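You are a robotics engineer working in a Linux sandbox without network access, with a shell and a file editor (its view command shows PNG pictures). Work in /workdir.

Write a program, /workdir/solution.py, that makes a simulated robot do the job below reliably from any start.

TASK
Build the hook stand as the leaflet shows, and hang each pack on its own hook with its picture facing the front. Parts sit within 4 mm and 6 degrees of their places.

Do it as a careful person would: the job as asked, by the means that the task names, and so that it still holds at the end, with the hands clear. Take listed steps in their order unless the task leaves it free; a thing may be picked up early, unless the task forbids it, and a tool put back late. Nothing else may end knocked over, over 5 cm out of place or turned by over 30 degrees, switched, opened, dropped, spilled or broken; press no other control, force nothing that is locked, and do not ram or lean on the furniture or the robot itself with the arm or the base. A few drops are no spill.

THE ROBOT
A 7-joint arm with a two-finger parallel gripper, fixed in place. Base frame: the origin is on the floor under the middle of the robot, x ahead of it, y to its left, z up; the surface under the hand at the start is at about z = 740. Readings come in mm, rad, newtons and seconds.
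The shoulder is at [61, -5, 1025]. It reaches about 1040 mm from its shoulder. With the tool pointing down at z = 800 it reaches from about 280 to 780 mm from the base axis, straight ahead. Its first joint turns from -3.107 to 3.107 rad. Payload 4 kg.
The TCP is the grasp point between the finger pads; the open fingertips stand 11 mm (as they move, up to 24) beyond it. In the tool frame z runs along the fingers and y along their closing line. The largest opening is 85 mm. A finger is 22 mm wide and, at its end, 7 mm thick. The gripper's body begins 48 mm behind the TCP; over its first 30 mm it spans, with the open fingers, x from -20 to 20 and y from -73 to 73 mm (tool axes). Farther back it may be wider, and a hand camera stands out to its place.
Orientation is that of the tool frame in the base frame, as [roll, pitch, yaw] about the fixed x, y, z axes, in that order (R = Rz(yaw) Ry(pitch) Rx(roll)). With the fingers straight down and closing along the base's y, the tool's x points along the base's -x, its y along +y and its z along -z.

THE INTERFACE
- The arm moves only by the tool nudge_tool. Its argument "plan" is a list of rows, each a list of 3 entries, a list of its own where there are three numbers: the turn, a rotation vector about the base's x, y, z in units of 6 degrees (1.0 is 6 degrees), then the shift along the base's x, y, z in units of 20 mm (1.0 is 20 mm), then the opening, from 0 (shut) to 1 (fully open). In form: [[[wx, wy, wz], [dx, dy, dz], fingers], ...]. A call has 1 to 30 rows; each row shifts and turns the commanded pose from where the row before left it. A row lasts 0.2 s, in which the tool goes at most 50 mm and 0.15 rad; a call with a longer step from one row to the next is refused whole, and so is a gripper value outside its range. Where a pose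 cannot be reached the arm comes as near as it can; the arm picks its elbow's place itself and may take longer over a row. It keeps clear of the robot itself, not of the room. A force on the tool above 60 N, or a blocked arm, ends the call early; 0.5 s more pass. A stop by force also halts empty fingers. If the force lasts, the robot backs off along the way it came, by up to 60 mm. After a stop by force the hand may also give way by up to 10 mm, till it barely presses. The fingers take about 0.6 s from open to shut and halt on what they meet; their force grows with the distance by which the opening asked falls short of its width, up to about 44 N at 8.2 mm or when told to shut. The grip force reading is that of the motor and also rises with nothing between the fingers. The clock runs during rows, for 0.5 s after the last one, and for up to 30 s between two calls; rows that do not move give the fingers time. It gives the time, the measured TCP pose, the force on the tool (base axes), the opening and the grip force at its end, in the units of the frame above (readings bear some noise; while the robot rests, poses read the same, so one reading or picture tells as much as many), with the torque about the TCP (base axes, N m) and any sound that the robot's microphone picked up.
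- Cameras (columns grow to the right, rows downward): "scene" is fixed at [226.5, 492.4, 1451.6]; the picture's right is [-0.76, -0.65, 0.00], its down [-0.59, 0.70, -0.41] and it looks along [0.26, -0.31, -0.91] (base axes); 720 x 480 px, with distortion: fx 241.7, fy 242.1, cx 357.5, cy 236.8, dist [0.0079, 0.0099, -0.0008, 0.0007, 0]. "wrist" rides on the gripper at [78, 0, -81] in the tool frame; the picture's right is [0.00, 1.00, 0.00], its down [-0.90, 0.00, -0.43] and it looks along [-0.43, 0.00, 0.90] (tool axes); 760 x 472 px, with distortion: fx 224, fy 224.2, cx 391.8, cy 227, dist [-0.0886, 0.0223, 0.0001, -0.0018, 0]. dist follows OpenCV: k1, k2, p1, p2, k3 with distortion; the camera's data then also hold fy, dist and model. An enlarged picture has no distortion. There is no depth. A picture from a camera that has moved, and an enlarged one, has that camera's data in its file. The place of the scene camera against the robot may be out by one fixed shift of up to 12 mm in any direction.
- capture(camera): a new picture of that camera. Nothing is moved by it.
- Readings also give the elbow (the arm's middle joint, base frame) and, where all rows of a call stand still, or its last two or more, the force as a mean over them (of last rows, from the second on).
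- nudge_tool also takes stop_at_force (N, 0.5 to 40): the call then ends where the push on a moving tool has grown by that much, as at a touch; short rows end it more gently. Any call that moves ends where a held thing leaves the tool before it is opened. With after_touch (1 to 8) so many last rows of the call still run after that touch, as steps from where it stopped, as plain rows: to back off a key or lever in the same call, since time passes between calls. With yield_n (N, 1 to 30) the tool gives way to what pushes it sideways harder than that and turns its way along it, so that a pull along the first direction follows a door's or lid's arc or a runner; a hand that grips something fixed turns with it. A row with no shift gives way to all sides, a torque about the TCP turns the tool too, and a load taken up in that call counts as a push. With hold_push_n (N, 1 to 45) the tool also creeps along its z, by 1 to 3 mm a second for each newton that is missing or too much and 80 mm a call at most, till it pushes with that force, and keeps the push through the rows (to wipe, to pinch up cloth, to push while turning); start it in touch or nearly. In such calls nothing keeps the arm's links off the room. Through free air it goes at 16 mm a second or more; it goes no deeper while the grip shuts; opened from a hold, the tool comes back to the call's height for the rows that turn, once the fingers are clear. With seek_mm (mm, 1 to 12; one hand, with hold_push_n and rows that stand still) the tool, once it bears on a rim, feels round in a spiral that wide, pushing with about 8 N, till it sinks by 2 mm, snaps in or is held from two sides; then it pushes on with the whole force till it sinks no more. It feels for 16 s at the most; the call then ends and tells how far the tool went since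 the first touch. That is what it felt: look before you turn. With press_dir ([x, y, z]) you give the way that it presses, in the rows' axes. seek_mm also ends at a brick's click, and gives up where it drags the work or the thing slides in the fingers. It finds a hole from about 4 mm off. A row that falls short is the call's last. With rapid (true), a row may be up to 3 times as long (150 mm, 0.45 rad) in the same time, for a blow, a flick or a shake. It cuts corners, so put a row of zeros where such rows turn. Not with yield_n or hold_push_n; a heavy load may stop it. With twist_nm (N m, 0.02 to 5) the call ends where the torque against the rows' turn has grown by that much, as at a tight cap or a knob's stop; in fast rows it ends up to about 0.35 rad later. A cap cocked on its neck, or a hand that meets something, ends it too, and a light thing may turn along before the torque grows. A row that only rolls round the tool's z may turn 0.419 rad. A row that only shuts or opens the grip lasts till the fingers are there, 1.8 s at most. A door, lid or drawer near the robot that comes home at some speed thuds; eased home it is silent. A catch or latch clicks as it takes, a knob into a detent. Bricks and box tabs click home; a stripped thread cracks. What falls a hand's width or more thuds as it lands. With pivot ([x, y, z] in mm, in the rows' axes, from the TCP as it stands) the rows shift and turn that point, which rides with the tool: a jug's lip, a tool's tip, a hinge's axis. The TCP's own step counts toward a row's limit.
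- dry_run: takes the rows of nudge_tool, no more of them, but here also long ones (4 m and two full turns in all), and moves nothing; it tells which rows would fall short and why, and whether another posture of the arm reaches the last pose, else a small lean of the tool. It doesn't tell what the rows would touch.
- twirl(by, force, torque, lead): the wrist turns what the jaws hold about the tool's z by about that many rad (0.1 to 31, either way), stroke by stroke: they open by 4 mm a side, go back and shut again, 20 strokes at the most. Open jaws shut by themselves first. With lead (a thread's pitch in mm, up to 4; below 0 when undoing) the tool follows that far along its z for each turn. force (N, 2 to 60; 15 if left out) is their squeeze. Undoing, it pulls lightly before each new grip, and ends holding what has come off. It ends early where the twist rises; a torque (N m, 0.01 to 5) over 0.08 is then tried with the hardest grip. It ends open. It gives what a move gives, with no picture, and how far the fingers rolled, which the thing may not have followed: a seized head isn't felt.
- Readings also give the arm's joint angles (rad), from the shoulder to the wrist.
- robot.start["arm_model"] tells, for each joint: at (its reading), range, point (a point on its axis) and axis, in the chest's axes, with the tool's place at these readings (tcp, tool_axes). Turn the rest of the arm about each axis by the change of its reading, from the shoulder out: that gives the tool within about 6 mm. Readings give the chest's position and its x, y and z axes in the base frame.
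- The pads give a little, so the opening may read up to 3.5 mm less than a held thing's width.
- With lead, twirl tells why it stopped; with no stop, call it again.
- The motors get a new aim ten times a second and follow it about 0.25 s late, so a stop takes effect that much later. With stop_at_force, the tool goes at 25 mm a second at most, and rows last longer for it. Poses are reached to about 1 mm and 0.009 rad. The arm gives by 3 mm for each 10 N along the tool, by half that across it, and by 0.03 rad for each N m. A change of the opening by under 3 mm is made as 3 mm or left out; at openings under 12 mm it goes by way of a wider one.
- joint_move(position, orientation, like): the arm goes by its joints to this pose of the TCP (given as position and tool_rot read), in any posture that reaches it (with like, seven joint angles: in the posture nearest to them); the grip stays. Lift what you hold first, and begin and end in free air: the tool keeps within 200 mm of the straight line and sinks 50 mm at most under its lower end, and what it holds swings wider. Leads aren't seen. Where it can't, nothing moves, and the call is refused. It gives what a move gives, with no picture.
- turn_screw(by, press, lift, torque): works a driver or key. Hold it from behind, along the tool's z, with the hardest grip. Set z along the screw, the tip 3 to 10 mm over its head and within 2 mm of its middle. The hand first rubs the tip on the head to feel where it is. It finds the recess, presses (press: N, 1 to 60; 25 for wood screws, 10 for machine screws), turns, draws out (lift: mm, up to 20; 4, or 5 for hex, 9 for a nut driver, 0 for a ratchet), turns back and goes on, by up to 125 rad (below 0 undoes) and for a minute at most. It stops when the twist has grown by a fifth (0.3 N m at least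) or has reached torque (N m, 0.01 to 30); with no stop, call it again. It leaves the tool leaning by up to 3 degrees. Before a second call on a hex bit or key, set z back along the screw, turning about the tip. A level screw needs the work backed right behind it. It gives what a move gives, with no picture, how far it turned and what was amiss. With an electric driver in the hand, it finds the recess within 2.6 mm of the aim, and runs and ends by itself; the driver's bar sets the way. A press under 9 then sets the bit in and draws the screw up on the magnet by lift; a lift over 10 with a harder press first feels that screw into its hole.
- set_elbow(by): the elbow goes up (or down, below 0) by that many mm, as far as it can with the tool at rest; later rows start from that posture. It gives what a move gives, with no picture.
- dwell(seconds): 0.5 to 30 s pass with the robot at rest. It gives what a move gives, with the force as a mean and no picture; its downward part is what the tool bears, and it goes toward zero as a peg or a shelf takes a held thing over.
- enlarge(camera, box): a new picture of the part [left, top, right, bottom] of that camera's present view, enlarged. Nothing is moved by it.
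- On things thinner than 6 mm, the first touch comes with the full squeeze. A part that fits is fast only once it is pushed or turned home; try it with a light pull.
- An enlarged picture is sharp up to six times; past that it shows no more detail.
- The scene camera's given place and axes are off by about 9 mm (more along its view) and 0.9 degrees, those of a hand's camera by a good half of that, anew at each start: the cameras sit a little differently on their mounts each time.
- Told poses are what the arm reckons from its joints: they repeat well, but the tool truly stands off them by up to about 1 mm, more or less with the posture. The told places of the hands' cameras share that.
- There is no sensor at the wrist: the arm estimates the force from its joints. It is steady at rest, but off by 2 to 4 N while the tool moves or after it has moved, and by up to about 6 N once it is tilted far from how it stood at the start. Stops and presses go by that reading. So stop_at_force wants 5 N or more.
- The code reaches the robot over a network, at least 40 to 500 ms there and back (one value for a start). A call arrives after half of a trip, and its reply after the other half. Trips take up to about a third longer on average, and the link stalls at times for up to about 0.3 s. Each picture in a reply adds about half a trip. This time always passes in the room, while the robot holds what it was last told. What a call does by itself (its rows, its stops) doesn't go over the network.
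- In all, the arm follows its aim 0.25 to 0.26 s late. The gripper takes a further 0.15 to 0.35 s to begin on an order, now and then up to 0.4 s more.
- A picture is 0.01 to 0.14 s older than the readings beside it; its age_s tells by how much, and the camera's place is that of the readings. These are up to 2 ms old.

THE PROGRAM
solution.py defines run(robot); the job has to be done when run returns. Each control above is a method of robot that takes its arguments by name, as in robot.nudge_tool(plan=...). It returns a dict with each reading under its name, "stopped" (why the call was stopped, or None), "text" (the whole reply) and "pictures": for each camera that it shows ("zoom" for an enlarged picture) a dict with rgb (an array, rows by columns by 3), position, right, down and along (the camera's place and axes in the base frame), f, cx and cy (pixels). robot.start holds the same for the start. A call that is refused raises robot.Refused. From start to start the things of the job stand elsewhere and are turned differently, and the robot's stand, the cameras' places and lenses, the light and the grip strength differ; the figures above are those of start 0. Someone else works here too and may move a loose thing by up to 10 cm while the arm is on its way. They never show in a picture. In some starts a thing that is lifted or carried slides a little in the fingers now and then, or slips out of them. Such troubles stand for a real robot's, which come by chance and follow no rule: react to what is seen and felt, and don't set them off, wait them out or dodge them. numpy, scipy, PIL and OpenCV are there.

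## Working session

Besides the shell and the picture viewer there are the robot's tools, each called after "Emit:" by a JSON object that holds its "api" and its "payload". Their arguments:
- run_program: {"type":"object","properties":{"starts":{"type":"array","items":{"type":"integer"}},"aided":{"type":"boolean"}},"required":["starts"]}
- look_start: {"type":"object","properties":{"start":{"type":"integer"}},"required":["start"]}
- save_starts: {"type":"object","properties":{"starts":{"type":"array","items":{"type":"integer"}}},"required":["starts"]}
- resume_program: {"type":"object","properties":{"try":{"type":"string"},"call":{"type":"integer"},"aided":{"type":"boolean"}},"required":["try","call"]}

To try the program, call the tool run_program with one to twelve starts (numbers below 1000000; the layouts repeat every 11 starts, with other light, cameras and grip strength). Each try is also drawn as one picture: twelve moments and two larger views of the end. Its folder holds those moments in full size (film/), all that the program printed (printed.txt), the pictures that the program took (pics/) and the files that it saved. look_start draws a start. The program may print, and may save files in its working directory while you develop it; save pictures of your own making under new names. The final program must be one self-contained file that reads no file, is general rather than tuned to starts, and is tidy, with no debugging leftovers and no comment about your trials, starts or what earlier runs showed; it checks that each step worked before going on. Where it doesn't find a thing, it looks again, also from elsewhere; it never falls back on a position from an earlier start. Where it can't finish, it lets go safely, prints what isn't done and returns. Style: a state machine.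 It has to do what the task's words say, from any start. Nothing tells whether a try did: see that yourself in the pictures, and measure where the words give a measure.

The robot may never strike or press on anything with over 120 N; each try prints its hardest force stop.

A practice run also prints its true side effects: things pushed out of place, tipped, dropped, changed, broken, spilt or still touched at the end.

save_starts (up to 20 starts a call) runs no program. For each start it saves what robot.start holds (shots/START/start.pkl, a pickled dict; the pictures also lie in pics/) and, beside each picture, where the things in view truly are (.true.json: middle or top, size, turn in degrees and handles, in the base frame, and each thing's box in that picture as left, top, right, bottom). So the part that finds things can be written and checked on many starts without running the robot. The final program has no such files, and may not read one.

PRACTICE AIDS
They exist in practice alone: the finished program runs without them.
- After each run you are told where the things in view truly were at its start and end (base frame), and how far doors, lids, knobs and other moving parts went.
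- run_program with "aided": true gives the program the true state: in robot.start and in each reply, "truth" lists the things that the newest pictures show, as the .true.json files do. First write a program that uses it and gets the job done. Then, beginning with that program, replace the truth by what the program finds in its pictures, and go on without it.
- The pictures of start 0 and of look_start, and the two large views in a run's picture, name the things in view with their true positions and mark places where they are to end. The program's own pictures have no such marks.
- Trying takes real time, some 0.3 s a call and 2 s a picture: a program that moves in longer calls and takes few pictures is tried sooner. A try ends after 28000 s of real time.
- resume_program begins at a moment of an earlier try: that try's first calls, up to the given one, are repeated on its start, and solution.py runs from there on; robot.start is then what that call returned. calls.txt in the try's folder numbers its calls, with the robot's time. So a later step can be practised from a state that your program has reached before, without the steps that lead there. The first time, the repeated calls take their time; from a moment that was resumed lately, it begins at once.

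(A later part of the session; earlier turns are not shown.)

```bash
cd /workdir && cat src/e_parts.py
```

```text
# ----------------------------------------------------------------------------- parts

# The tool's pose in the part's frame, the width held, the opening asked, the lean and a cost.
Grasp = collections.namedtuple("Grasp", "pose width ask lean cost")


def grasps(width, ask, points, spins, leans, depths, side=np.eye(4)):
    """Grasps from the part's top or another side, the fingertips `depth` beyond each point."""
    found = []
    for (i, point), spin, lean, (j, depth) in itertools.product(
            enumerate(points), spins, leans, enumerate(depths)):
        pose = shift(*point) @ side @ turn(Z_AXIS, spin) @ turn(Y_AXIS, lean) @ POINT_DOWN
        found.append(Grasp(pose @ shift(z=depth - fingertip(width)), width, ask, lean,
                           30 * i + 15 * j + abs(lean) + 0.3 * max(lean, 0)))
    return found


def either_way(*angles):
    return [sign * angle for angle in angles for sign in (-1, 1)]


# How an upright thing shows from above: as a level rectangle of its colour round `middle`.
# It is tried at these turns, and may be off by so much (mm and degrees).
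Patch = collections.namedtuple("Patch", "middle length width turns shift turn")


@dataclasses.dataclass(eq=False)
class Kind:
    """What all things of one sort share."""

    shape: Shape
    patch: Patch = None
    paint: np.ndarray = ()  # points that show the thing's colour
    grasps: list = ()
    spare_grasps: list = ()  # for a part that has fallen over
    rests: list = ()  # the attitudes in which it may be set down, the best first
    twins: list = (np.eye(4),)  # turns that leave it the same
    way_in: list = ()  # shifts from its place that lead it there
    press: float = 0.0  # how far past its place it is sent
    guard: float = 14.0  # the force (N) at which that move is given up
    pivot: tuple = (0, 0, 0)  # where it is borne
    play: tuple = ()  # how far it may sit off a seat, as shifts and turns about the pivot


UPRIGHT, HALF_TURN, QUARTERS = np.eye(4), turn(Z_AXIS, 180), (0, 90, 180, 270)
ALL_ROUND = np.arange(-180, 180, 15)
FOOT_KIND = Kind(
    FOOT, Patch((0, -36, 10), 201, 29, (0, 180), 15, 4), grid(span(95, 10), [-48, -24], [10]),
    [grasp for x in (-115, 115)
     for grasp in grasps(24, 0, [(x, 35, 26)], QUARTERS, span(20, 10), [6])])
BLOCK_KIND = Kind(
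    BLOCK, Patch((0, 0, 15), 265, 65, (0, 180), 15, 5), grid(span(125, 10), [-25], [8]))
LEAFLET_KIND = Kind(
    LEAFLET, Patch((0, 20, 5), 420, 30, (0, 180), 25, 4), grid(span(200, 10), [2], [4]))
POST_KIND = Kind(
    POST, grasps=grasps(15, 0, [(0, 0, 57)], QUARTERS, span(60, 10), (14, -1)),
    spare_grasps=grasps(15, 0, [(0, 0, 50), (0, 0, 25), (0, 0, 0)], QUARTERS,
                        either_way(35, 45, 55, 70, 90), (4, 0, -4)),
    rests=[turn(Y_AXIS, 90)],
    twins=[turn(Z_AXIS, spin) @ turn(X_AXIS, end) for end in (0, 180) for spin in QUARTERS],
    way_in=[(0, 0, 42), (0, 0, 0)], press=3.0, pivot=(0, 0, -60), play=(3, 3, 4, 2, 2, 2))
BAR_KIND = Kind(
    BAR, Patch((0, 0, 22), 254, 10, [0], 8, 4), grid(span(120, 6), [0], [15]),
    grasps(8, 0, [(x, 0, 12) for x in (0, 25, -25)], (0, 180), span(30, 10), (9, 4)),
    grasps(8, 0, [(x, 0, 12) for x in (0, 36, -36)], (0, 180), ALL_ROUND, [3])
    + grasps(24.2, 0, [(36, 0, 13.1), (-36, 0, 13.1)], (0, 180), ALL_ROUND, (2, -1),
             turn(X_AXIS, 90)),
    rests=[UPRIGHT, turn(Y_AXIS, 90), turn(X_AXIS, 90), turn(X_AXIS, 180)],
    twins=[UPRIGHT, HALF_TURN],
    way_in=[(0, 0, 31), (0, 0, 0)], press=3.0, play=(5, 5, 5, 1.5, 1.5, 1.5))
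BETWEEN_HOOKS = grasps(8, 8, [(x, 0, 20) for x in (36, -36)], (0, 180), span(30, 10), [4])
HOOK_KIND = Kind(
    HOOK, grasps=grasps(13.6, 0, [(0, 0, -9)], (0, 180), span(40, 10), (10, 5)),
    spare_grasps=grasps(13.6, 0, [(0, 0, -9), (9, 0, -7), (-9, 0, -7)], (0, 180), ALL_ROUND,
                        (4, -1, -4))
    + grasps(26, 0, [(0, 0, -12)], (90, 270), ALL_ROUND, (4, -2, -6)),
    rests=[turn(X_AXIS, 5), turn(Y_AXIS, 90), turn(Y_AXIS, -90), turn(X_AXIS, -90)],
    way_in=[(0, -3, 38), (0, -3, 23.5), (0, -0.2, 23.5), (0, -0.2, 0)], press=2.0,
    play=(5, 4, 0.5, 5, 1, 2))
PACK_KIND = Kind(
    PACK, Patch((0, 0, 75), 46, 22, (0, 45, 90, 135), 20, 24), grid([-19, 19], [0], [80, 89, 99]),
    grasps(46, 43, [(0, 0, 62)], (90, 270), span(50, 10), (6, -5)),
    grasps(46, 43, [(0, 0, 55), (0, 0, 30)], (90, 270), ALL_ROUND, (6, 0, -4))
    + grasps(21.8, 19, [(0, 0, 50), (0, 0, 30)], (0, 180), ALL_ROUND, (6, -5)),
    rests=[UPRIGHT, turn(X_AXIS, -90), turn(X_AXIS, 90), turn(Y_AXIS, 90), turn(Y_AXIS, -90)],
    way_in=[(0, -53, 6), (0, -30, 6), (0, -20, 4.5), (0, 0, 4), (0, 0, 0.5)], guard=8,
    pivot=(0, 0, 94), play=(5, 10, 2, 4, 3, 6))

# Places as the leaflet shows them, and where the block holds its parts.
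SOCKETS = [shift(x, 35, 87) for x in (-115, 115)]
BAR_PLACE = shift(0, 35, 142)
NOTCHES = [shift(x, 0, 24) for x in (-72, 0, 72)]
ON_HOOK = shift(0, -33.5, -118.5)
# The joints have play: a hook hangs a little low, and more so once the stand bears a pack.
EMPTY_SAG, LOADED_SAG = shift(0, 0, -2.0), shift(0, -2.5, -4.2)
CARD_CHROMA = np.array([0.17, 0.03, -0.2])
PACK_COLOURS = ["blue", "green", "purple"]
BLOCK_HOLES = [shift(x, 0, 83) for x in (-64, -112)]
BLOCK_RAIL = [shift(x, 17, 48) for x in (-12.5, 45.5, 103.5)]


class Thing(Body):
    """Something on the bench; its pose is None while it is not found.

    holder: the thing that it stands in or hangs on.  slot: which of its kind's places it is for.
    home: it has been seen to sit there as it should.  tries: how often its handling has failed.
    fallen: it was lost once and had to be sought.
    """

    def __init__(self, name, kind, colour="steel", slot=None):
        super().__init__(kind.shape, None)
        self.name, self.kind, self.colour, self.slot = name, kind, colour, slot
        self.tries, self.fallen = 0, False
        self.lose()

    def lose(self):
        self.pose, self.holder, self.home = None, None, False
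        self.facing_known = self.kind is not PACK_KIND

    def offset_from(self, place):
        """How far the pivot is from where it would be at this place, in the place's axes."""
        return carry(inverse(place) @ self.pose, self.kind.pivot) - self.kind.pivot


class Bench:
    """All that is known about the things on the bench."""

    def __init__(self):
        self.foot = Thing("foot", FOOT_KIND, "yellow")
        self.block = Thing("hook block", BLOCK_KIND, "pine")
        self.posts = [Thing(f"post {i + 1}", POST_KIND) for i in range(2)]
        self.bar = Thing("crossbar", BAR_KIND, "red", 0)
        self.hooks = [Thing(f"hook {i + 1}", HOOK_KIND) for i in range(3)]
        self.packs = [Thing(f"{colour} pack", PACK_KIND, colour, slot)
                      for slot, colour in enumerate(PACK_COLOURS)]
        self.steps = [self.posts, [self.bar], self.hooks, self.packs]
        self.parts = [part for step in self.steps for part in step]
        self.things = [self.foot, self.block, *self.parts]
        self.leaflets = []
        self.white = None

    def bodies(self, *but):
        return [thing for thing in self.things + self.leaflets
                if thing.pose is not None and thing not in but]

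    def fitted(self, kind):
        return {part.slot: part for part in self.parts if part.kind is kind and part.home}

    def holds(self, holder, body):
        return body in self.parts and body.holder is holder

    def bears_load(self, part):
        """Whether a fitted part of the next step rests on this one."""
        if part.kind is HOOK_KIND:
            return part.slot in self.fitted(PACK_KIND)
        return bool(self.fitted({POST_KIND: BAR_KIND, BAR_KIND: HOOK_KIND}.get(part.kind)))

    def move(self, thing, pose):
        """Gives a thing a new pose; what it holds goes with it."""
        for part in self.parts:
            if part.holder is thing:
                part.pose = pose @ inverse(thing.pose) @ part.pose
        thing.pose = pose

    def free_slots(self, part):
        """The places that this part could go to now."""
        ready = {POST_KIND: [0, 1], BAR_KIND: [0] * (len(self.fitted(POST_KIND)) == 2),
                 HOOK_KIND: [0, 1, 2] * len(self.fitted(BAR_KIND)),
                 PACK_KIND: [slot for slot in self.fitted(HOOK_KIND) if slot == part.slot]}
        taken = [other.slot for other in self.parts
                 if other is not part and other.kind is part.kind and other.holder is self.foot]
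        return [slot for slot in ready[part.kind] if slot not in taken]

    def drawn_place(self, kind, slot):
        """The place in the leaflet, in the foot's frame."""
        if kind is POST_KIND:
            return SOCKETS[slot]
        if kind is BAR_KIND:
            return BAR_PLACE
        return BAR_PLACE @ NOTCHES[slot] @ (ON_HOOK if kind is PACK_KIND else UPRIGHT)

    def place(self, kind, slot):
        """Where the part has to go."""
        drawn = self.foot.pose @ self.drawn_place(kind, slot)
        if kind is not PACK_KIND:
            return drawn
        loaded = any(pack.holder for pack in self.packs)
        return drawn @ (LOADED_SAG if loaded else EMPTY_SAG)

    def sits_well(self, part, slack=1.0):
        """Whether the part is borne at its place, and level."""
        place = self.place(part.kind, part.slot)
        turned = np.degrees(place[:3, :3].T @ rotation_between(place, part.pose))
        allowed = np.array((6, 1.2, 1.2) if part.kind is BAR_KIND else (8, 6, 6))
        return (np.linalg.norm(part.offset_from(place)) < 4 * slack
                and (np.abs(turned) < slack * allowed).all())

    def settle(self, part):
        """Takes note of it where a part that was lost has come to rest in a place of the stand."""
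        for slot in self.free_slots(part):
            place = self.place(part.kind, slot)
            part.pose = min((part.pose @ twin for twin in part.kind.twins),
                            key=lambda pose: gap(pose, place)[1])
            leeway = (8, 35 if part.kind is PACK_KIND else 8, 12)
            if (np.abs(part.offset_from(place)) < leeway).all() and part.pose[2, 2] > 0.9:
                part.slot, part.holder = slot, self.foot
                part.home = self.sits_well(part) and part.facing_known
                return

    def way_to(self, pose, kind):
        """The poses that lead a part of this kind to this pose on the stand."""
        return [shift(*self.foot.pose[:3, :3] @ offset) @ pose for offset in kind.way_in]

    def way_out(self, part):
        """The part's poses from clear of its holder down to where it is."""
        if part.holder is self.foot:
            return self.way_to(part.pose, part.kind)[:-1] + [part.pose]
        return [shift(z=40 if part.holder else 16) @ part.pose, part.pose]


def tint(thing, body, pictures, others, white):
    """The share of the thing's painted points that show its colour with it at this pose."""
    if not len(thing.kind.paint):
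        return 1.0
    points, values = carry(body.pose, thing.kind.paint), [np.zeros(0)]
    for picture in pictures:
        index = picture.unhidden(points, others)
        if len(index):
            mask = picture.mask(thing.colour, white)
            values.append(sample(mask, picture.project(points[index])[None])[0])
    values = np.concatenate(values)
    return values.mean() if len(values) else 0.0


def plausible(thing, body, pictures, others, white):
    """Whether the thing at this pose would be clear of all else, and shows its colour there."""
    solid = [other for other in others if other.shape is not BLOCK or thing.shape is not POST]
    return (body.lowest > TABLE_Z - 4 and all(body.clearance(other) > -3 for other in solid)
            and tint(thing, body, pictures, others, white) > 0.5)


def sightings(thing, view, others):
    """Yields each likely place of the thing, upright on the bench top."""
    middle, length, width, turns, off, askew = thing.kind.patch
    for patch in view.patches(thing.colour, TABLE_Z + middle[2], length, width, 6):
        guesses = [Body(thing.shape, patch @ turn(Z_AXIS, angle) @ inverse(shift(*middle)))
                   for angle in turns]
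        found = max((locate(guess, patch, (off, off, 0, 0, 0, askew), view.pictures, others)
                     for guess in guesses), key=lambda body: body.rating)
        if found.rating > 0.5 and plausible(thing, found, view.pictures, others, view.white):
            yield found


def search(thing, view, others):
    """The best sighting of the whole thing, or None."""
    best = None
    for found in sightings(thing, view, others):
        whole = any(picture.inside(picture.project(found.corners), -10).all()
                    for picture in view.pictures)
        if whole and (best is None or found.rating > best.rating):
            best = found
            if best.rating > 0.72:
                break
    return best


def identify(part, spot, pictures, others, changes):
    """The part as it lies near this spot in whatever attitude, or None."""
    def fit(guess, off, askew, rivals):
        return locate(guess, shift(*guess.middle), (off,) * 3 + (askew,) * 3, pictures, others,
                      rivals)

    guesses = scan(part.shape, spot, pictures, others, changes)
    found = [fit(guess, 1.5 * part.shape.radius / SCAN_CELLS, 8, 1) for guess in guesses]
    for count, off in ((4, part.shape.radius / 14), (2, 3)):
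        found = sorted(found, key=lambda body: -body.rating)[:count]
        found += [fit(body, off, 5, 6) for body in found]
    found = [body for body in found if body.rating > 0.62
             and plausible(part, body, pictures, others, changes.view.white)]
    return max(found, key=lambda body: body.rating, default=None)


def search_leaflets(view, others):
    """The leaflets that face the robot; the hand has to keep clear of them."""
    leaflets, wood = [], view.share("wood", TABLE_Z)
    found = sightings(Thing("leaflet", LEAFLET_KIND, "pale"), view, others)
    for sheet in sorted(found, key=lambda body: -body.rating):
        before = carry(sheet.pose, grid(span(200, 10), [-12], [0]))
        if (sheet.rating > 0.6 and sheet.pose[:3, 1] @ (sheet.middle - SHOULDER) > 0
                and view.look_up(wood, before).mean() > 0.4
                and all(sheet.clearance(other) > 0 for other in leaflets)):
            leaflets.append(sheet)
    return leaflets


def faces_front(pack, picture, others, white):
    """Whether the pack's -y face is the one with the picture; None where that is unclear.

    The picture is printed on the pack's own colour, while the back is plain card.
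    """
    def chroma(points):
        logs = np.log(sample(picture.tone(1), picture.project(points)[None])[0] ** 2 / white)
        return logs - logs.mean(1, keepdims=True) - CARD_CHROMA

    slant = pack.pose[:3, 1] @ unit(picture.eye - pack.middle)
    face = carry(pack.pose, grid(span(18, 3), [math.copysign(11, slant)], np.arange(36, 69, 2)))
    face = face[picture.unhidden(face, [pack, *others])]
    tab = carry(pack.pose, grid([-19, 19], [0], np.arange(78, 101, 2)))
    tab = tab[picture.unhidden(tab, others)]
    if abs(slant) < 0.3 or len(face) < 80 or len(tab) < 5:
        return None
    own = np.median(chroma(tab), axis=0)
    coloured = np.percentile(chroma(face) @ own / (own @ own), 85)
    return None if 0.27 < coloured < 0.36 else bool((coloured > 0.3) == (slant < 0))
```

```bash
cd /workdir && cat src/f_planner.py
```

```text
# -------------------------------------------------------------------------- planning

BACK_OFF = 70.0
CLEAR_HEIGHT = TABLE_Z + 195
# Leans of the hand (degrees) for which there is room at the stand.
EASY_LEAN = {POST_KIND: 30, BAR_KIND: 30, HOOK_KIND: 40, PACK_KIND: 0}
# A way to move a part: which twin of it is taken and by which grasp, where it goes (to a slot
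# of the stand, or else to a pose on the bench), and the openings to take and to leave it with.
Plan = collections.namedtuple("Plan", "twin grasp slot spot take leave")
# The tool's poses before and after pushing a part along the bench.
Push = collections.namedtuple("Push", "start end")
PUSH_OPENING = 6.0
# What the hand is like on a journey: its opening, and a held body in the tool's frame.
Cargo = collections.namedtuple("Cargo", "opening load")


def moving_bodies(tool, cargo):
    hand = hand_at(tool, cargo.opening)
    return [hand, Body(cargo.load.shape, tool @ cargo.load.pose)] if cargo.load else [hand]


def room(movers, obstacles, enough=12.0):
    """The least gap between the moving bodies and the obstacles or the bench top."""
    least = enough
    for mover in movers:
        lowest = mover.lowest
        least = min(least, lowest - TABLE_Z + 3)
        for obstacle in obstacles:
            if obstacle.highest > lowest - least:
                least = mover.clearance(obstacle, least)
            if least < 0:
                return least
    return least


def is_clear(path, cargo, obstacles, needed):
    return all(ease(tool) > -3 and room(moving_bodies(tool, cargo), obstacles, needed) >= needed
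               for tool in [path[0], *subdivide(path, 16, 6)])


def within_reach(tool, by_leaning):
    """The pose drawn toward the robot, or leaned outward, until the arm reaches it."""
    for _ in range(60):
        joints, stretch = posture(tool)
        if stretch < FULL_STRETCH - 4 and joints[5] < WRIST_BEND - 0.04:
            break
        here = shift(*tool[:3, 3]) @ turn(Z_AXIS, bearing(tool[:3, 3]))
        tool = here @ (turn(Y_AXIS, -1) if by_leaning else shift(-4)) @ inverse(here) @ tool
    return tool


def shortfall(tool, cargo, height):
    return height - min(body.lowest for body in moving_bodies(tool, cargo))


def hoist(tool, cargo, obstacles, height, needed):
    """A free path from this pose up to where the hand and its load are above `height`."""
    ways = [(0, *way) for way in itertools.product((0, -0.4, 0.3), (False, True))]
    for back, slant, by_leaning in ways + [(50, 0, False), (100, 0, False)]:
        path = [tool, tool @ shift(z=-back)] if back else [tool]
        while len(path) < 16 and shortfall(path[-1], cargo, height) > 0.5:
            rise = min(25, shortfall(path[-1], cargo, height))
            outward = turn(Z_AXIS, bearing(path[-1][:3, 3]))[:2, 0]
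            path.append(within_reach(shift(*slant * rise * outward, rise) @ path[-1], by_leaning))
        if is_clear(path, cargo, obstacles, needed):
            return path
    return None


def crossing(start, end, cargo, obstacles, height, needed):
    """A free path between two raised poses that keeps every joint within its range."""
    first, last = posture(start)[0], posture(end)[0]
    distance, _ = gap(start, end)
    count = math.ceil(max(distance / 35, np.abs(last - first).max() / 0.13, 1))
    for inward in (0, 70, 150):
        path = [start]
        for share in np.arange(1, count) / count:
            tool = tool_at(first + share * (last - first))
            outward = turn(Z_AXIS, bearing(tool[:3, 3]))[:2, 0]
            tool = shift(*-inward * math.sin(math.pi * share) * outward,
                         max(0, shortfall(tool, cargo, height))) @ tool
            path.append(within_reach(tool, False))
        if is_clear(path + [end], cargo, obstacles, needed):
            return path + [end]
    return None


def route(start, end, cargo, obstacles):
    """Three paths, up, across and down, that lead from one pose to another; or None."""
    height = max([CLEAR_HEIGHT] + [body.highest + 12 for body in obstacles if body.shape is BAR])
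    needed = min(room(moving_bodies(tool, cargo), obstacles, 9) for tool in (start, end)) - 1.5
    up, down = (hoist(tool, cargo, obstacles, height, needed) for tool in (start, end))
    across = up and down and crossing(up[-1], down[-1], cargo, obstacles, height, needed)
    return (up, across, down[::-1]) if across else None


def reach_margin(way, grasp):
    """How far inside its limits the arm stays when it takes a part along this way."""
    seat = way[-1] @ grasp.pose
    if seat[2, 2] > -0.45 or hand_at(seat, grasp.width + 2).lowest < TABLE_Z + 2:
        return -math.inf
    return min(ease(seat), ease(way[0] @ grasp.pose), ease(seat @ shift(z=-BACK_OFF)))


def reach_cost(way, grasp):
    margin = reach_margin(way, grasp)
    return 2 * max(0.0, 25 - margin) if margin > 0 else math.inf


def finger_room(part, way, grasp, obstacles):
    """The opening with which the hand can take or leave the part there, and the gap it has."""
    seat, seated = way[-1] @ grasp.pose, Body(part.shape, way[-1])
    shut = [hand_at(pose @ grasp.pose, grasp.width + 2)
            for pose in [way[0], *subdivide(way, 12, 6)]]
    least, best = room(shut, obstacles, 6), (0.0, -math.inf)
    if least < 1.5:
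        return best
    for spare in (22, 14, 8):
        opened = [hand_at(seat @ shift(z=-back), grasp.width + spare)
                  for back in np.linspace(0, BACK_OFF, 5)]
        free = min(least, room(opened, obstacles, 6), opened[0].clearance(seated, 6) + 1.5)
        if free > best[1] + 1:
            best = grasp.width + spare, free
        if free > least - 1:
            break
    return best


class Ground:
    """Where on the bench a part may lie."""

    def __init__(self, view, obstacles, known=()):
        self.view, self.bare = view, view.share("wood", TABLE_Z, [*obstacles, *known])
        free = np.ones(self.bare.shape, np.uint8)
        for body in obstacles:
            cells = np.int32((body.corners[:, :2] - view.origin) / MAP_CELL)
            cv2.fillConvexPoly(free, cv2.convexHull(cells), 0)
        outside, inside = (cv2.distanceTransform(mask, cv2.DIST_L2, 5) for mask in (free, 1 - free))
        self.distance = MAP_CELL * (outside - inside)

    def bears(self, body):
        """Whether there is bench top, and nothing unknown, under and round the body."""
        rim = body.corners + 25 * unit((body.corners - body.middle) * [1, 1, 0])
        points = [body.middle + share * (rim - body.middle) for share in (0, 0.4, 0.7, 1)]
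        return self.view.look_up(self.bare, np.vstack(points)).min() > 0.5

    def spare(self, body):
        """How far the points of the body are from the obstacles, seen from above."""
        points = carry(body.pose, body.shape.points[::4])
        return np.minimum(self.view.look_up(self.distance, points), 40)


def pushing_poses(part, way):
    """Yields tool poses with the fingertips just behind the part, as seen along this way."""
    core, across = carry(part.pose, part.shape.core), np.cross(Z_AXIS, way)
    for lean, aside, roll, offset, height in itertools.product(
            (0, 20, 40, 55), (0, 30, -30), (180, 135, 225, 90, 270), (0, 7, -7), (3.5, 13.5)):
        tool = turn(Z_AXIS, bearing(core) + aside) @ turn(Y_AXIS, -lean) @ turn(Z_AXIS, roll)
        tool = shift(*core + offset * across) @ tool @ POINT_DOWN
        hand = hand_at(tool @ shift(z=-fingertip(PUSH_OPENING)), PUSH_OPENING)
        hand.pose = shift(z=TABLE_Z + height - hand.lowest) @ hand.pose
        if part.lowest - 3 < hand.lowest < part.highest - 6 and ease(hand.pose) > -20:
            while hand.clearance(part, 5) < 5:
                hand.pose = shift(*5 * -way) @ hand.pose
            yield hand.pose


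class Planner:
    """Chooses grasps that suit both where a part is and where it has to go."""

    def __init__(self, bench):
        self.bench = bench

    def way_in(self, part, slot, spot):
        """The poses that lead the part to a slot of the stand, or to a spot on the bench."""
        if slot is None:
            return [shift(z=25) @ spot, spot]
        return self.bench.way_to(self.bench.place(part.kind, slot), part.kind)

    def holds(self, part, held):
        """Yields the ways to hold the part, as (cost, twin, grasp, way out)."""
        kind, spare = part.kind, part.tries or part.fallen
        for twin in kind.twins:
            if held:
                yield 0, twin, held._replace(pose=inverse(twin) @ held.pose), None
                continue
            way_out = [pose @ twin for pose in self.bench.way_out(part)]
            for extra, choice in ((0, kind.grasps), (40, kind.spare_grasps if spare else ())):
                for grasp in choice:
                    cost = extra + grasp.cost + reach_cost(way_out, grasp)
                    if cost < math.inf:
                        yield cost, twin, grasp, way_out

    def choose(self, part, goals, held=None, first_fit=False, wanted=lambda goal: True):
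        """The best plan for one of the goals, or None.  `held` is a grasp already taken."""
        obstacles = self.bench.bodies(part)
        loose = [body for body in obstacles if getattr(body, "holder", None) is None
                 and body is not self.bench.foot]
        holds, ways = list(self.holds(part, held)), [self.way_in(part, *goal) for goal in goals]

        def can_rise(pose, grasp):
            cargo = Cargo(grasp.width, Body(part.shape, inverse(grasp.pose)))
            return hoist(pose @ grasp.pose, cargo, obstacles, CLEAR_HEIGHT, 1.5)

        @functools.lru_cache(maxsize=None)
        def taking(index):
            _, _, grasp, way_out = holds[index]
            take, spare = (0, 6) if held else finger_room(part, way_out, grasp, obstacles)
            return take, spare if held or (spare > 1.5 and can_rise(way_out[0], grasp)) else 0

        @functools.lru_cache(maxsize=None)
        def usable(number):
            bodies = [Body(part.shape, pose) for pose in ways[number]]
            return room(bodies, loose) > 2 and wanted(goals[number])

        options = sorted((hold[0] + reach_cost(way, hold[2]), index, number)
                         for index, hold in enumerate(holds) for number, way in enumerate(ways))
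        best, lowest = None, math.inf
        for cost, index, number in options:
            if cost >= lowest or (best and first_fit):
                break
            (_, twin, grasp, _), (take, spare) = holds[index], taking(index)
            if spare > 1.5 and usable(number):
                leave, free = finger_room(part, ways[number], grasp, obstacles)
                cost += 5 * (6 - spare) + 5 * (6 - free)
                if free > 1.5 and cost < lowest and can_rise(ways[number][0], grasp):
                    best, lowest = Plan(twin, grasp, *goals[number], take, leave), cost
        return best

    def fitting(self, part, held=None, first_fit=False):
        """A plan that takes the part straight to a place of the stand."""
        goals = [(slot, None) for slot in self.bench.free_slots(part)]
        return self.choose(part, goals, held, first_fit)

    def free_spots(self, part, rest, view):
        """Goals on bare stretches of the bench, with the part in this attitude."""
        body = Body(part.shape, rest)
        lying = shift(*-body.middle[:2], -body.lowest) @ rest
        ground, near = Ground(view, self.bench.bodies(part)), bearing(self.bench.foot.middle)
        spots = []
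        for offset, radius, angle in grid(np.arange(-18, 46, 3), np.arange(380, 681, 25),
                                          np.arange(0, 360, 30)):
            body.pose = around(near + offset, radius, TABLE_Z) @ turn(Z_AXIS, angle) @ lying
            spare = ground.spare(body).min()
            if spare > 12 and ground.bears(body):
                spots.append((abs(offset) + abs(radius - 500) / 8 - 4 * spare, body.pose))
        return [(None, pose) for _, pose in sorted(spots, key=lambda spot: spot[0])[:72]]

    def set_down(self, part, view, held=None, wanted=lambda goal: True):
        """A plan that sets the part down on a free spot, as nearly upright as can be."""
        plans = (self.choose(part, self.free_spots(part, rest, view), held, wanted=wanted)
                 for rest in part.kind.rests)
        return next(filter(None, plans), None)

    def stopover(self, part, view, held=None):
        """A plan that sets the part down on a free spot from which it can go to its place."""
        def leads_on(goal):
            before, (part.pose, part.holder) = (part.pose, part.holder), (goal[1], None)
            plan = self.fitting(part, first_fit=True)
            part.pose, part.holder = before
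            return plan is not None

        return self.set_down(part, view, held, leads_on)

    def push(self, part, view):
        """A push that brings a part that cannot be taken to where there is more room for it."""
        obstacles, cargo = self.bench.bodies(part), Cargo(PUSH_OPENING, None)
        ground = Ground(view, obstacles, [part])

        def freedom(body):
            spare, far = ground.spare(body), abs(radius_of(body.middle) - 520)
            return (spare.min() + spare.mean() - max(0, far - 120)) / 2

        def brushing(pose):
            return room([Body(part.shape, shift(z=3) @ pose)], obstacles, 2)

        moves, now = [], freedom(part)
        for angle in range(0, 360, 15):
            way = turn(Z_AXIS, angle)[:3, 0]
            for length in range(15, 181, 15):
                body = Body(part.shape, shift(*length * way) @ part.pose)
                if brushing(body.pose) < brushing(part.pose) - 1.5:
                    break
                if ground.bears(body):
                    moves.append((freedom(body) - now - length / 20, angle, length))

        @functools.lru_cache(maxsize=None)
        def starts(angle):
            return [tool for tool in pushing_poses(part, turn(Z_AXIS, angle)[:3, 0])
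                    if ease(tool) > 3
                    and is_clear([tool, tool @ shift(z=-BACK_OFF)], cargo, [part, *obstacles], 2)]

        for _, angle, length in sorted((move for move in moves if move[0] > 0), reverse=True):
            for start in starts(angle):
                end = shift(*(length + 7) * turn(Z_AXIS, angle)[:3, 0]) @ start
                above = [tool @ shift(z=-BACK_OFF) for tool in (start, end)]
                if (is_clear([start, end, above[1]], cargo, obstacles, 2) and
                        all(hoist(tool, cargo, obstacles, CLEAR_HEIGHT, 2) for tool in above)):
                    return Push(start, end)
        return None

    def easy_grasps(self, parts):
        """Grasps of these parts that leave room at the stand and, on the block, can be had."""
        kind = parts[0].kind
        easy = [grasp for grasp in kind.grasps if abs(grasp.lean) <= EASY_LEAN[kind]]
        for way in [self.bench.way_out(part) for part in parts if part.holder]:
            ways = [[pose @ twin for pose in way] for twin in kind.twins]
            easy = [grasp for grasp in easy if any(reach_margin(way, grasp) > 3 for way in ways)]
        return sorted(easy, key=lambda grasp: grasp.cost)

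    def reach_test(self):
        """A test of whether the arm reaches all places of a stand on a foot at some pose."""
        places = []
        for step in self.bench.steps[::-1]:
            kind, easy = step[0].kind, self.easy_grasps(step)
            drawn = [self.bench.drawn_place(kind, slot) for slot in range(len(step))]
            places += [(shift(*kind.way_in[0]) @ place, place, easy) for place in drawn if easy]

        def test(foot, margin):
            return all(any(reach_margin([foot @ before, foot @ place], grasp) > margin
                           for grasp in easy) for before, place, easy in places)
        return test

    def foot_goal(self, obstacles):
        """The nearest free pose of the foot at which the whole stand is well within reach."""
        foot, in_reach = self.bench.foot, self.reach_test()
        moves = sorted(grid(np.arange(6, 121, 6), span(60, 20), span(16, 4)),
                       key=lambda move: move[0] + abs(move[1]) / 20 + 2 * abs(move[2]))
        for margin, (distance, aside, spin) in itertools.product((18, 8), moves):
            back = -distance * turn(Z_AXIS, bearing(foot.middle) + aside)[:3, 0]
            goal = shift(*back) @ foot.pose @ turn(Z_AXIS, spin)
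            if in_reach(goal, margin) and not self.in_the_way(goal, obstacles):
                return goal
        return None

    def in_the_way(self, goal, obstacles):
        """The obstacles that the foot would brush on its way to this pose."""
        foot = self.bench.foot
        sweep = [Body(FOOT, pose) for pose in subdivide([foot.pose, goal], 15, 6)]
        return [other for other in obstacles
                if min(body.clearance(other, 6) for body in sweep) < foot.clearance(other, 6) - 0.5]

    def drag(self, goal):
        """A plan that takes the socket that is farther from its goal there.

        The foot swings about its other socket meanwhile.
        """
        foot = self.bench.foot
        now, then = (carry(pose, [socket[:3, 3] for socket in SOCKETS])
                     for pose in (foot.pose, goal))
        obstacles = self.bench.bodies(foot)
        for end in np.argsort(-np.linalg.norm(then - now, axis=1)):
            along = (then[end] - now[1 - end]) * (2 * end - 1)
            spot = shift(*then[end]) @ turn(Z_AXIS, math.degrees(math.atan2(along[1], along[0])))
            spot = spot @ inverse(SOCKETS[end])
            for grasp in sorted(FOOT_KIND.grasps, key=lambda grasp: grasp.cost):
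                if (grasp.pose[0, 3] > 0) == end and reach_margin([spot, foot.pose], grasp) > 3:
                    (take, spare), (leave, free) = (finger_room(foot, [pose], grasp, obstacles)
                                                    for pose in (foot.pose, spot))
                    if min(spare, free) > 1.5:
                        return Plan(UPRIGHT, grasp, None, spot, take, leave)
        return None

    def straddle(self):
        """A plan that puts the open fingers astride the fitted bar, between two hooks."""
        bar, place = self.bench.bar, self.bench.place(BAR_KIND, 0)
        for grasp in sorted(BETWEEN_HOOKS, key=lambda one: one.cost + reach_cost([place], one)):
            opening, free = finger_room(bar, [place], grasp, self.bench.bodies(bar))
            if free > 1.5 and reach_margin([place], grasp) > 3:
                return Plan(UPRIGHT, grasp, 0, None, opening, opening)
        return None


def viewpoints(body, camera_place, start, obstacles):
    """Poses that give the hand camera a good view of the body, the best first, with the sight."""
    rated, now = [], posture(start)[0]
    points = carry(body.pose, body.shape.points[::8])
    for roll, lean, aside, farther in itertools.product(
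            (180, 135, 225, 90, 270, 50, 310), (-20, 0, 20, 40), (0, -0.5, 0.5), (0, 90)):
        tool = turn(Z_AXIS, bearing(body.middle)) @ turn(Y_AXIS, -lean) @ turn(Z_AXIS, roll)
        tool = tool @ POINT_DOWN
        sight = tool[:3, :3] @ unit(np.array([-0.14, aside, 1]))
        eye = body.middle - (max(200, 2.0 * body.shape.radius) + farther) * sight
        tool[:3, 3] = eye - tool[:3, :3] @ camera_place[:3, 3]
        if ease(tool) > 8 and sight[2] < -0.7:
            cost = (15 * np.abs(posture(tool)[0] - now).max() + farther / 4 + abs(lean) / 4
                    + 10 * abs(aside))
            if body.shape is PACK:
                cost += 200 * max(0, 0.5 - abs(body.pose[:3, 1] @ sight))
            hidden = np.any([other.blocks(eye, points) for other in obstacles
                             if other is not body], axis=0)
            rated.append((cost + 150 * hidden.mean(), tool, sight))
    for _, tool, sight in sorted(rated, key=lambda view: view[0]):
        if room([hand_at(tool, FULL_OPENING)], obstacles, 25) >= 25 and tool[2, 3] > TABLE_Z + 90:
            yield tool, sight
```

```bash
cd /workdir && sed -n 1,320p src/g_job.py
```

```text
# --------------------------------------------------------------------- state machine

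State = enum.Enum("State", "CALIBRATE FIND_FOOT SURVEY SEEK SET_FOOT CHOOSE PUSH APPROACH GRIP "
                           "CARRY INSERT SET_DOWN RELEASE VERIFY STRAIGHTEN REVIEW PARK DONE")
# How far things are sought from where they should be: shifts (mm) and turns (degrees).
ON_BENCH = [(8, 8, 0, 0, 0, 5), (30, 30, 0, 0, 0, 12)]
ON_STAND = [(6, 6, 0, 0, 0, 2), (30, 30, 0, 0, 0, 6)]
JUST_TAKEN = [(2, 1, 1, 0.5, 1, 0.5), (9, 1, 1, 0.5, 1, 0.5)]
IN_HAND = [(slide, 1, slide, 0.5, swing, 0.5)
           for slide, swing in ((2, 2), (7, 5), (22, 3), (14, 18), (5, 5))]
FAR_IN_HAND = [(35, 1, 35, 0.5, 60, 0.5), (5, 2, 5, 4, 5, 4)]
# Shifts of the way in, one for each attempt with the same hold.
DITHERS = [(0, 0, 0), (0, 0, 0), (1, 1, 2), (-1, -1, -2), (1, -1, -1), (-1, 1, 1)]
CLEAR_SIGHTING = 0.63
TRIES_PER_PART = 15
TROUBLES_IN_ALL = 30


def overview(direction, radius=440):
    return around(direction, radius, 1270) @ turn(Y_AXIS, -10) @ HALF_TURN @ POINT_DOWN


def retreat(path, tool):
    """The poses of the path that the tool has passed, the latest first."""
    left = gap(tool, path[-1])[0]
    return [path[0], *(pose for pose in path[1:] if gap(pose, path[-1])[0] > left)][::-1]


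class Job:
    """Each state is a method that does one step, checks it and names the next state."""

    def __init__(self, robot):
        self.robot = robot
        self.arm = Arm(robot)
        self.camera = Camera(robot, self.arm)
        self.bench = Bench()
        self.planner = Planner(self.bench)
        self.direction = 0.0  # the bearing round which the bench is surveyed
        self.view = None  # the latest map of the bench
        self.first_view, self.first_poses = None, {}
        self.keep_out = []  # where something unknown may lie
        self.part = self.plan = None  # what is being worked on, and how
        self.load = None  # the held part, in the tool's frame
        self.misses = 0  # attempts that failed with the present hold
        self.troubles = 0

    def run(self):
        state = State.CALIBRATE
        while state is not State.DONE:
            try:
                state = getattr(self, state.name.lower())()
            except (Trouble, self.robot.Refused) as trouble:
                print(f"{state.name}: {trouble}")
                state = self.recover(state, trouble)
        undone = [part.name for part in self.bench.parts if not part.home]
        print("Not in place: " + ", ".join(undone) if undone else "The stand is complete.")

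    def recover(self, state, trouble):
        self.troubles += 1
        self.keep_out = []
        if self.part and not isinstance(trouble, Moved):
            self.part.tries += 1
            self.misses += 2
        if state is State.PARK:
            return State.DONE
        if self.troubles > TROUBLES_IN_ALL:
            return State.PARK
        if state in (State.FIND_FOOT, State.CALIBRATE):
            return state if self.troubles < 4 else State.PARK
        return State.SURVEY

    # Moving.

    def obstacles(self):
        return self.bench.bodies(self.part if self.load else None) + self.keep_out

    def go(self, poses, **options):
        """Moves the tool and makes sure that a held part came along."""
        arrived = self.arm.move(poses, **options) if len(poses) else True
        if self.load:
            self.part.pose = self.arm.pose @ self.load.pose
            if not self.gripping():
                self.load = None
                self.part.lose()
                raise Trouble(f"the {self.part.name} has left the fingers")
        return arrived

    def gripping(self):
        grasp = self.plan.grasp
        return max(grasp.width - 5, grasp.ask + 0.6) < self.arm.width < grasp.width + 3

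    def paths_to(self, target):
        return route(self.arm.aim, target, Cargo(self.arm.opening, self.load), self.obstacles())

    def travel(self, target, watch=False):
        """Goes up, across and down; with `watch` it looks at the bench before going down."""
        paths = self.paths_to(target)
        if not paths:
            raise Trouble("no free way")
        up, across, down = paths
        arrived = self.go(up[1:] + across[1:])
        if self.arm.swivel > 0.9:
            self.arm.raise_elbow()
        if not arrived:
            raise Trouble("stopped on the way")
        if watch:
            self.watch()
        if not self.go(down[1:], guard=15, settle=3):
            self.go(retreat(down, self.arm.pose))
            raise Trouble("stopped on the way down")

    # Looking.

    def measure(self, thing, frame, freedoms, picture, enough=1.0):
        """The best fit of the thing's outline; the farther off it is, the better it has to be."""
        best = thing
        for freedom in freedoms:
            found = locate(best, frame, freedom, [picture], self.bench.bodies(thing), rivals=6)
            if best is thing or found.merit > best.merit + 0.13 * min(found.distance_to(best), 8):
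                best = found
            if best.rating > enough:
                break
        return best

    def measure_at_rest(self, thing, picture):
        if thing.holder:
            pivot = thing.pose @ shift(*thing.kind.pivot)
            return self.measure(thing, pivot, [thing.kind.play], picture)
        return self.measure(thing, shift(*thing.middle), ON_BENCH, picture)

    def measure_in_hand(self, freedoms, margin=14, enough=1.0):
        pads = self.arm.pose @ shift(z=fingertip(self.plan.grasp.width) - 12)
        picture = self.camera.close_up(self.part.corners, margin)
        return self.measure(self.part, pads, freedoms, picture, enough)

    def measure_load(self, freedoms=IN_HAND):
        """Measures how the part sits in the fingers; returns how far it has slid."""
        part, found = self.part, self.measure_in_hand(freedoms)
        if found.rating < CLEAR_SIGHTING:
            found = self.measure_in_hand(FAR_IN_HAND, margin=50)
        if found.rating < CLEAR_SIGHTING:
            raise Trouble(f"cannot make out the {part.name} in the fingers")
        slid = found.distance_to(part)
        part.pose, self.load.pose = found.pose, inverse(self.arm.pose) @ found.pose
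        return slid

    def has_arrived(self, place, enough):
        """Whether the part is at this place, going by the arm and by what can still be seen."""
        if np.linalg.norm(self.part.offset_from(place)) > 5:
            return False
        found = self.measure_in_hand(IN_HAND[:2], enough=enough)
        return found.rating > enough and found.distance_to(self.part) < 8

    def measure_stand(self, support):
        """Measures where the stand is, by its foot or by a part of it."""
        foot, picture = self.bench.foot, self.camera.close_up(support.corners)
        found = self.measure(support, shift(*support.middle), ON_STAND, picture)
        if found.rating < CLEAR_SIGHTING:
            raise Moved(f"the {support.name} is not where it was")
        self.bench.move(foot, found.pose @ inverse(support.pose) @ foot.pose)

    def on_view(self, thing, picture):
        """Whether the picture shows enough of the thing to judge where it is."""
        length = sum(outline.weights.sum()
                     for outline in outlines(thing, [picture], self.bench.bodies(thing)))
        return length > 2.5 * thing.shape.radius and picture.inside(picture.project(thing.middle))

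    def standing_free(self):
        """The things that stand by themselves and can be told from afar."""
        return [thing for thing in self.bench.things if thing.kind.patch and not thing.holder
                and not (self.load and thing is self.part)]

    def watch(self):
        """Makes sure that the things in view still stand where they did."""
        picture = self.camera.wide()
        for thing in self.standing_free():
            if thing.pose is not None and self.on_view(thing, picture):
                found = self.measure(thing, shift(*thing.middle), ON_BENCH[:1], picture)
                if found.rating < 0.55 or gap(found.pose, thing.pose)[0] > 6:
                    raise Moved(f"the {thing.name} is not where it was")

    def find(self, thing):
        """Finds a thing in the latest map; True if it is there."""
        bench = self.bench
        if thing.pose is not None:
            found = locate(thing, shift(*thing.middle), ON_BENCH[0], self.view.pictures,
                           bench.bodies(thing))
            if found.rating > 0.62:
                if gap(found.pose, thing.pose)[0] > 4:
                    bench.move(thing, found.pose)
                return True
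        others = [body for body in bench.bodies(thing) if not bench.holds(thing, body)]
        found = search(thing, self.view, others)
        if not found:
            return False
        if thing is bench.block and thing.pose is None:
            for part, seat in zip(bench.posts + bench.hooks, BLOCK_HOLES + BLOCK_RAIL):
                part.pose, part.holder = found.pose @ seat, thing
            thing.pose = found.pose
        bench.move(thing, found.pose)
        thing.facing_known = thing.kind is not PACK_KIND
        return True

    def close_ups(self, thing, count=3):
        """Yields pictures of the thing, each from another side."""
        self.arm.opening = FULL_OPENING
        taken = []
        for tool, sight in viewpoints(thing, self.camera.place, self.arm.aim, self.obstacles()):
            if all(sight @ other < 0.85 for other in taken) and self.paths_to(tool):
                self.travel(tool)
                yield self.camera.close_up(thing.corners, 25)
                taken.append(sight)
                if len(taken) == count:
                    return

    def read_facing(self, pack, picture):
        """Turns the pack's pose so that its picture is at the front; True if it was not."""
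        front = faces_front(pack, picture, self.bench.bodies(pack), self.bench.white)
        pack.facing_known |= front is not None
        if front is False:
            pack.pose = pack.pose @ HALF_TURN
        return front is False

    def inspect_pack(self, pack):
        for picture in self.close_ups(pack):
            found = self.measure_at_rest(pack, picture)
            if found.rating < CLEAR_SIGHTING:
                pack.lose()
                raise Trouble(f"the {pack.name} is not where it was")
            pack.pose = found.pose
            self.read_facing(pack, picture)
            if pack.facing_known:
                return
        raise Trouble(f"cannot tell which way the {pack.name} faces")

    def confirm(self, part, pictures, slack=1.0):
        """Looks at a part that was put somewhere, until it is seen to sit there well."""
        bench, seen, part.home = self.bench, False, False
        for picture in pictures:
            found = self.measure_at_rest(part, picture)
            if found.rating < CLEAR_SIGHTING:
                continue
            seen, part.pose = True, found.pose
            if not part.holder:
                return
            if not bench.sits_well(part, slack):
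                self.measure_stand(bench.foot)
                part.pose = found.pose
            if part.kind is PACK_KIND:
                self.read_facing(part, picture)
            if bench.sits_well(part, slack):
                part.home = True
                if part.kind in (POST_KIND, BAR_KIND):
                    part.pose = bench.place(part.kind, part.slot)
                return
        if not seen:
            part.lose()
        raise Trouble(f"the {part.name} is not as it was put")

    # Handling.

    def hover_over(self, thing, plan):
        """Brings the open hand near its grasp and measures the thing from there."""
        self.arm.opening = plan.take
        self.travel(thing.pose @ plan.grasp.pose @ shift(z=-BACK_OFF), watch=True)
        picture = self.camera.close_up(thing.corners, 20)
        found = self.measure_at_rest(thing, picture)
        if found.rating < CLEAR_SIGHTING or gap(found.pose, thing.pose)[0] > 10:
            if thing is self.part:
                thing.lose()
            raise Trouble(f"the {thing.name} is not where it was")
        self.bench.move(thing, found.pose)
        return picture

    def take(self, thing):
        """Shuts the fingers on the thing; where that fails, the hand draws back."""
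        grasp = self.plan.grasp
        seat = thing.pose @ grasp.pose
        self.go([seat @ shift(z=-BACK_OFF)], step=15, settle=0)
        if self.go([seat], step=8, guard=10):
            self.arm.set_opening(grasp.ask)
            if self.gripping():
                return
        self.let_go(self.plan.take)
        raise Trouble(f"could not take hold of the {thing.name}")

    def let_go(self, opening):
        self.arm.set_opening(opening)
        self.load = None
        self.go([self.arm.aim @ shift(z=-20), self.arm.aim @ shift(z=-BACK_OFF)], step=12, settle=3)

    def adopt(self, plan):
        """Takes up a plan; from now on the part is known by the twin that the plan uses."""
        self.plan = plan
        self.part.pose = self.part.pose @ plan.twin
        if self.load:
            self.load.pose = self.load.pose @ plan.twin
        return State.CARRY if self.load else State.APPROACH

    def way_in(self):
        return self.planner.way_in(self.part, self.plan.slot, self.plan.spot)

    # States.

    def calibrate(self):
        """Looks at the open fingers from a few places to learn how the camera sits on the hand."""
        start, pictures = bearing(self.arm.pose[:3, 3]), []
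        self.arm.opening = FULL_OPENING
        self.go([within_reach(shift(z=max(0, 1130 - self.arm.aim[2, 3])) @ self.arm.aim, False)])
        for offset in (0, 25, -25, 50):
            if self.arm.swivel > 0.9:
                with contextlib.suppress(self.robot.Refused):
                    self.arm.unwind(overview(start + offset))
        for offset in (0, 12, 24, -12):
            self.travel(overview(start + offset))
            pictures = pictures[-1:] + [self.camera.fingers()]
            pads = locate(Body(PADS, UPRIGHT), UPRIGHT, (16, 16, 16, 1.5, 1.5, 1.5), pictures, [],
                          rivals=6)
```

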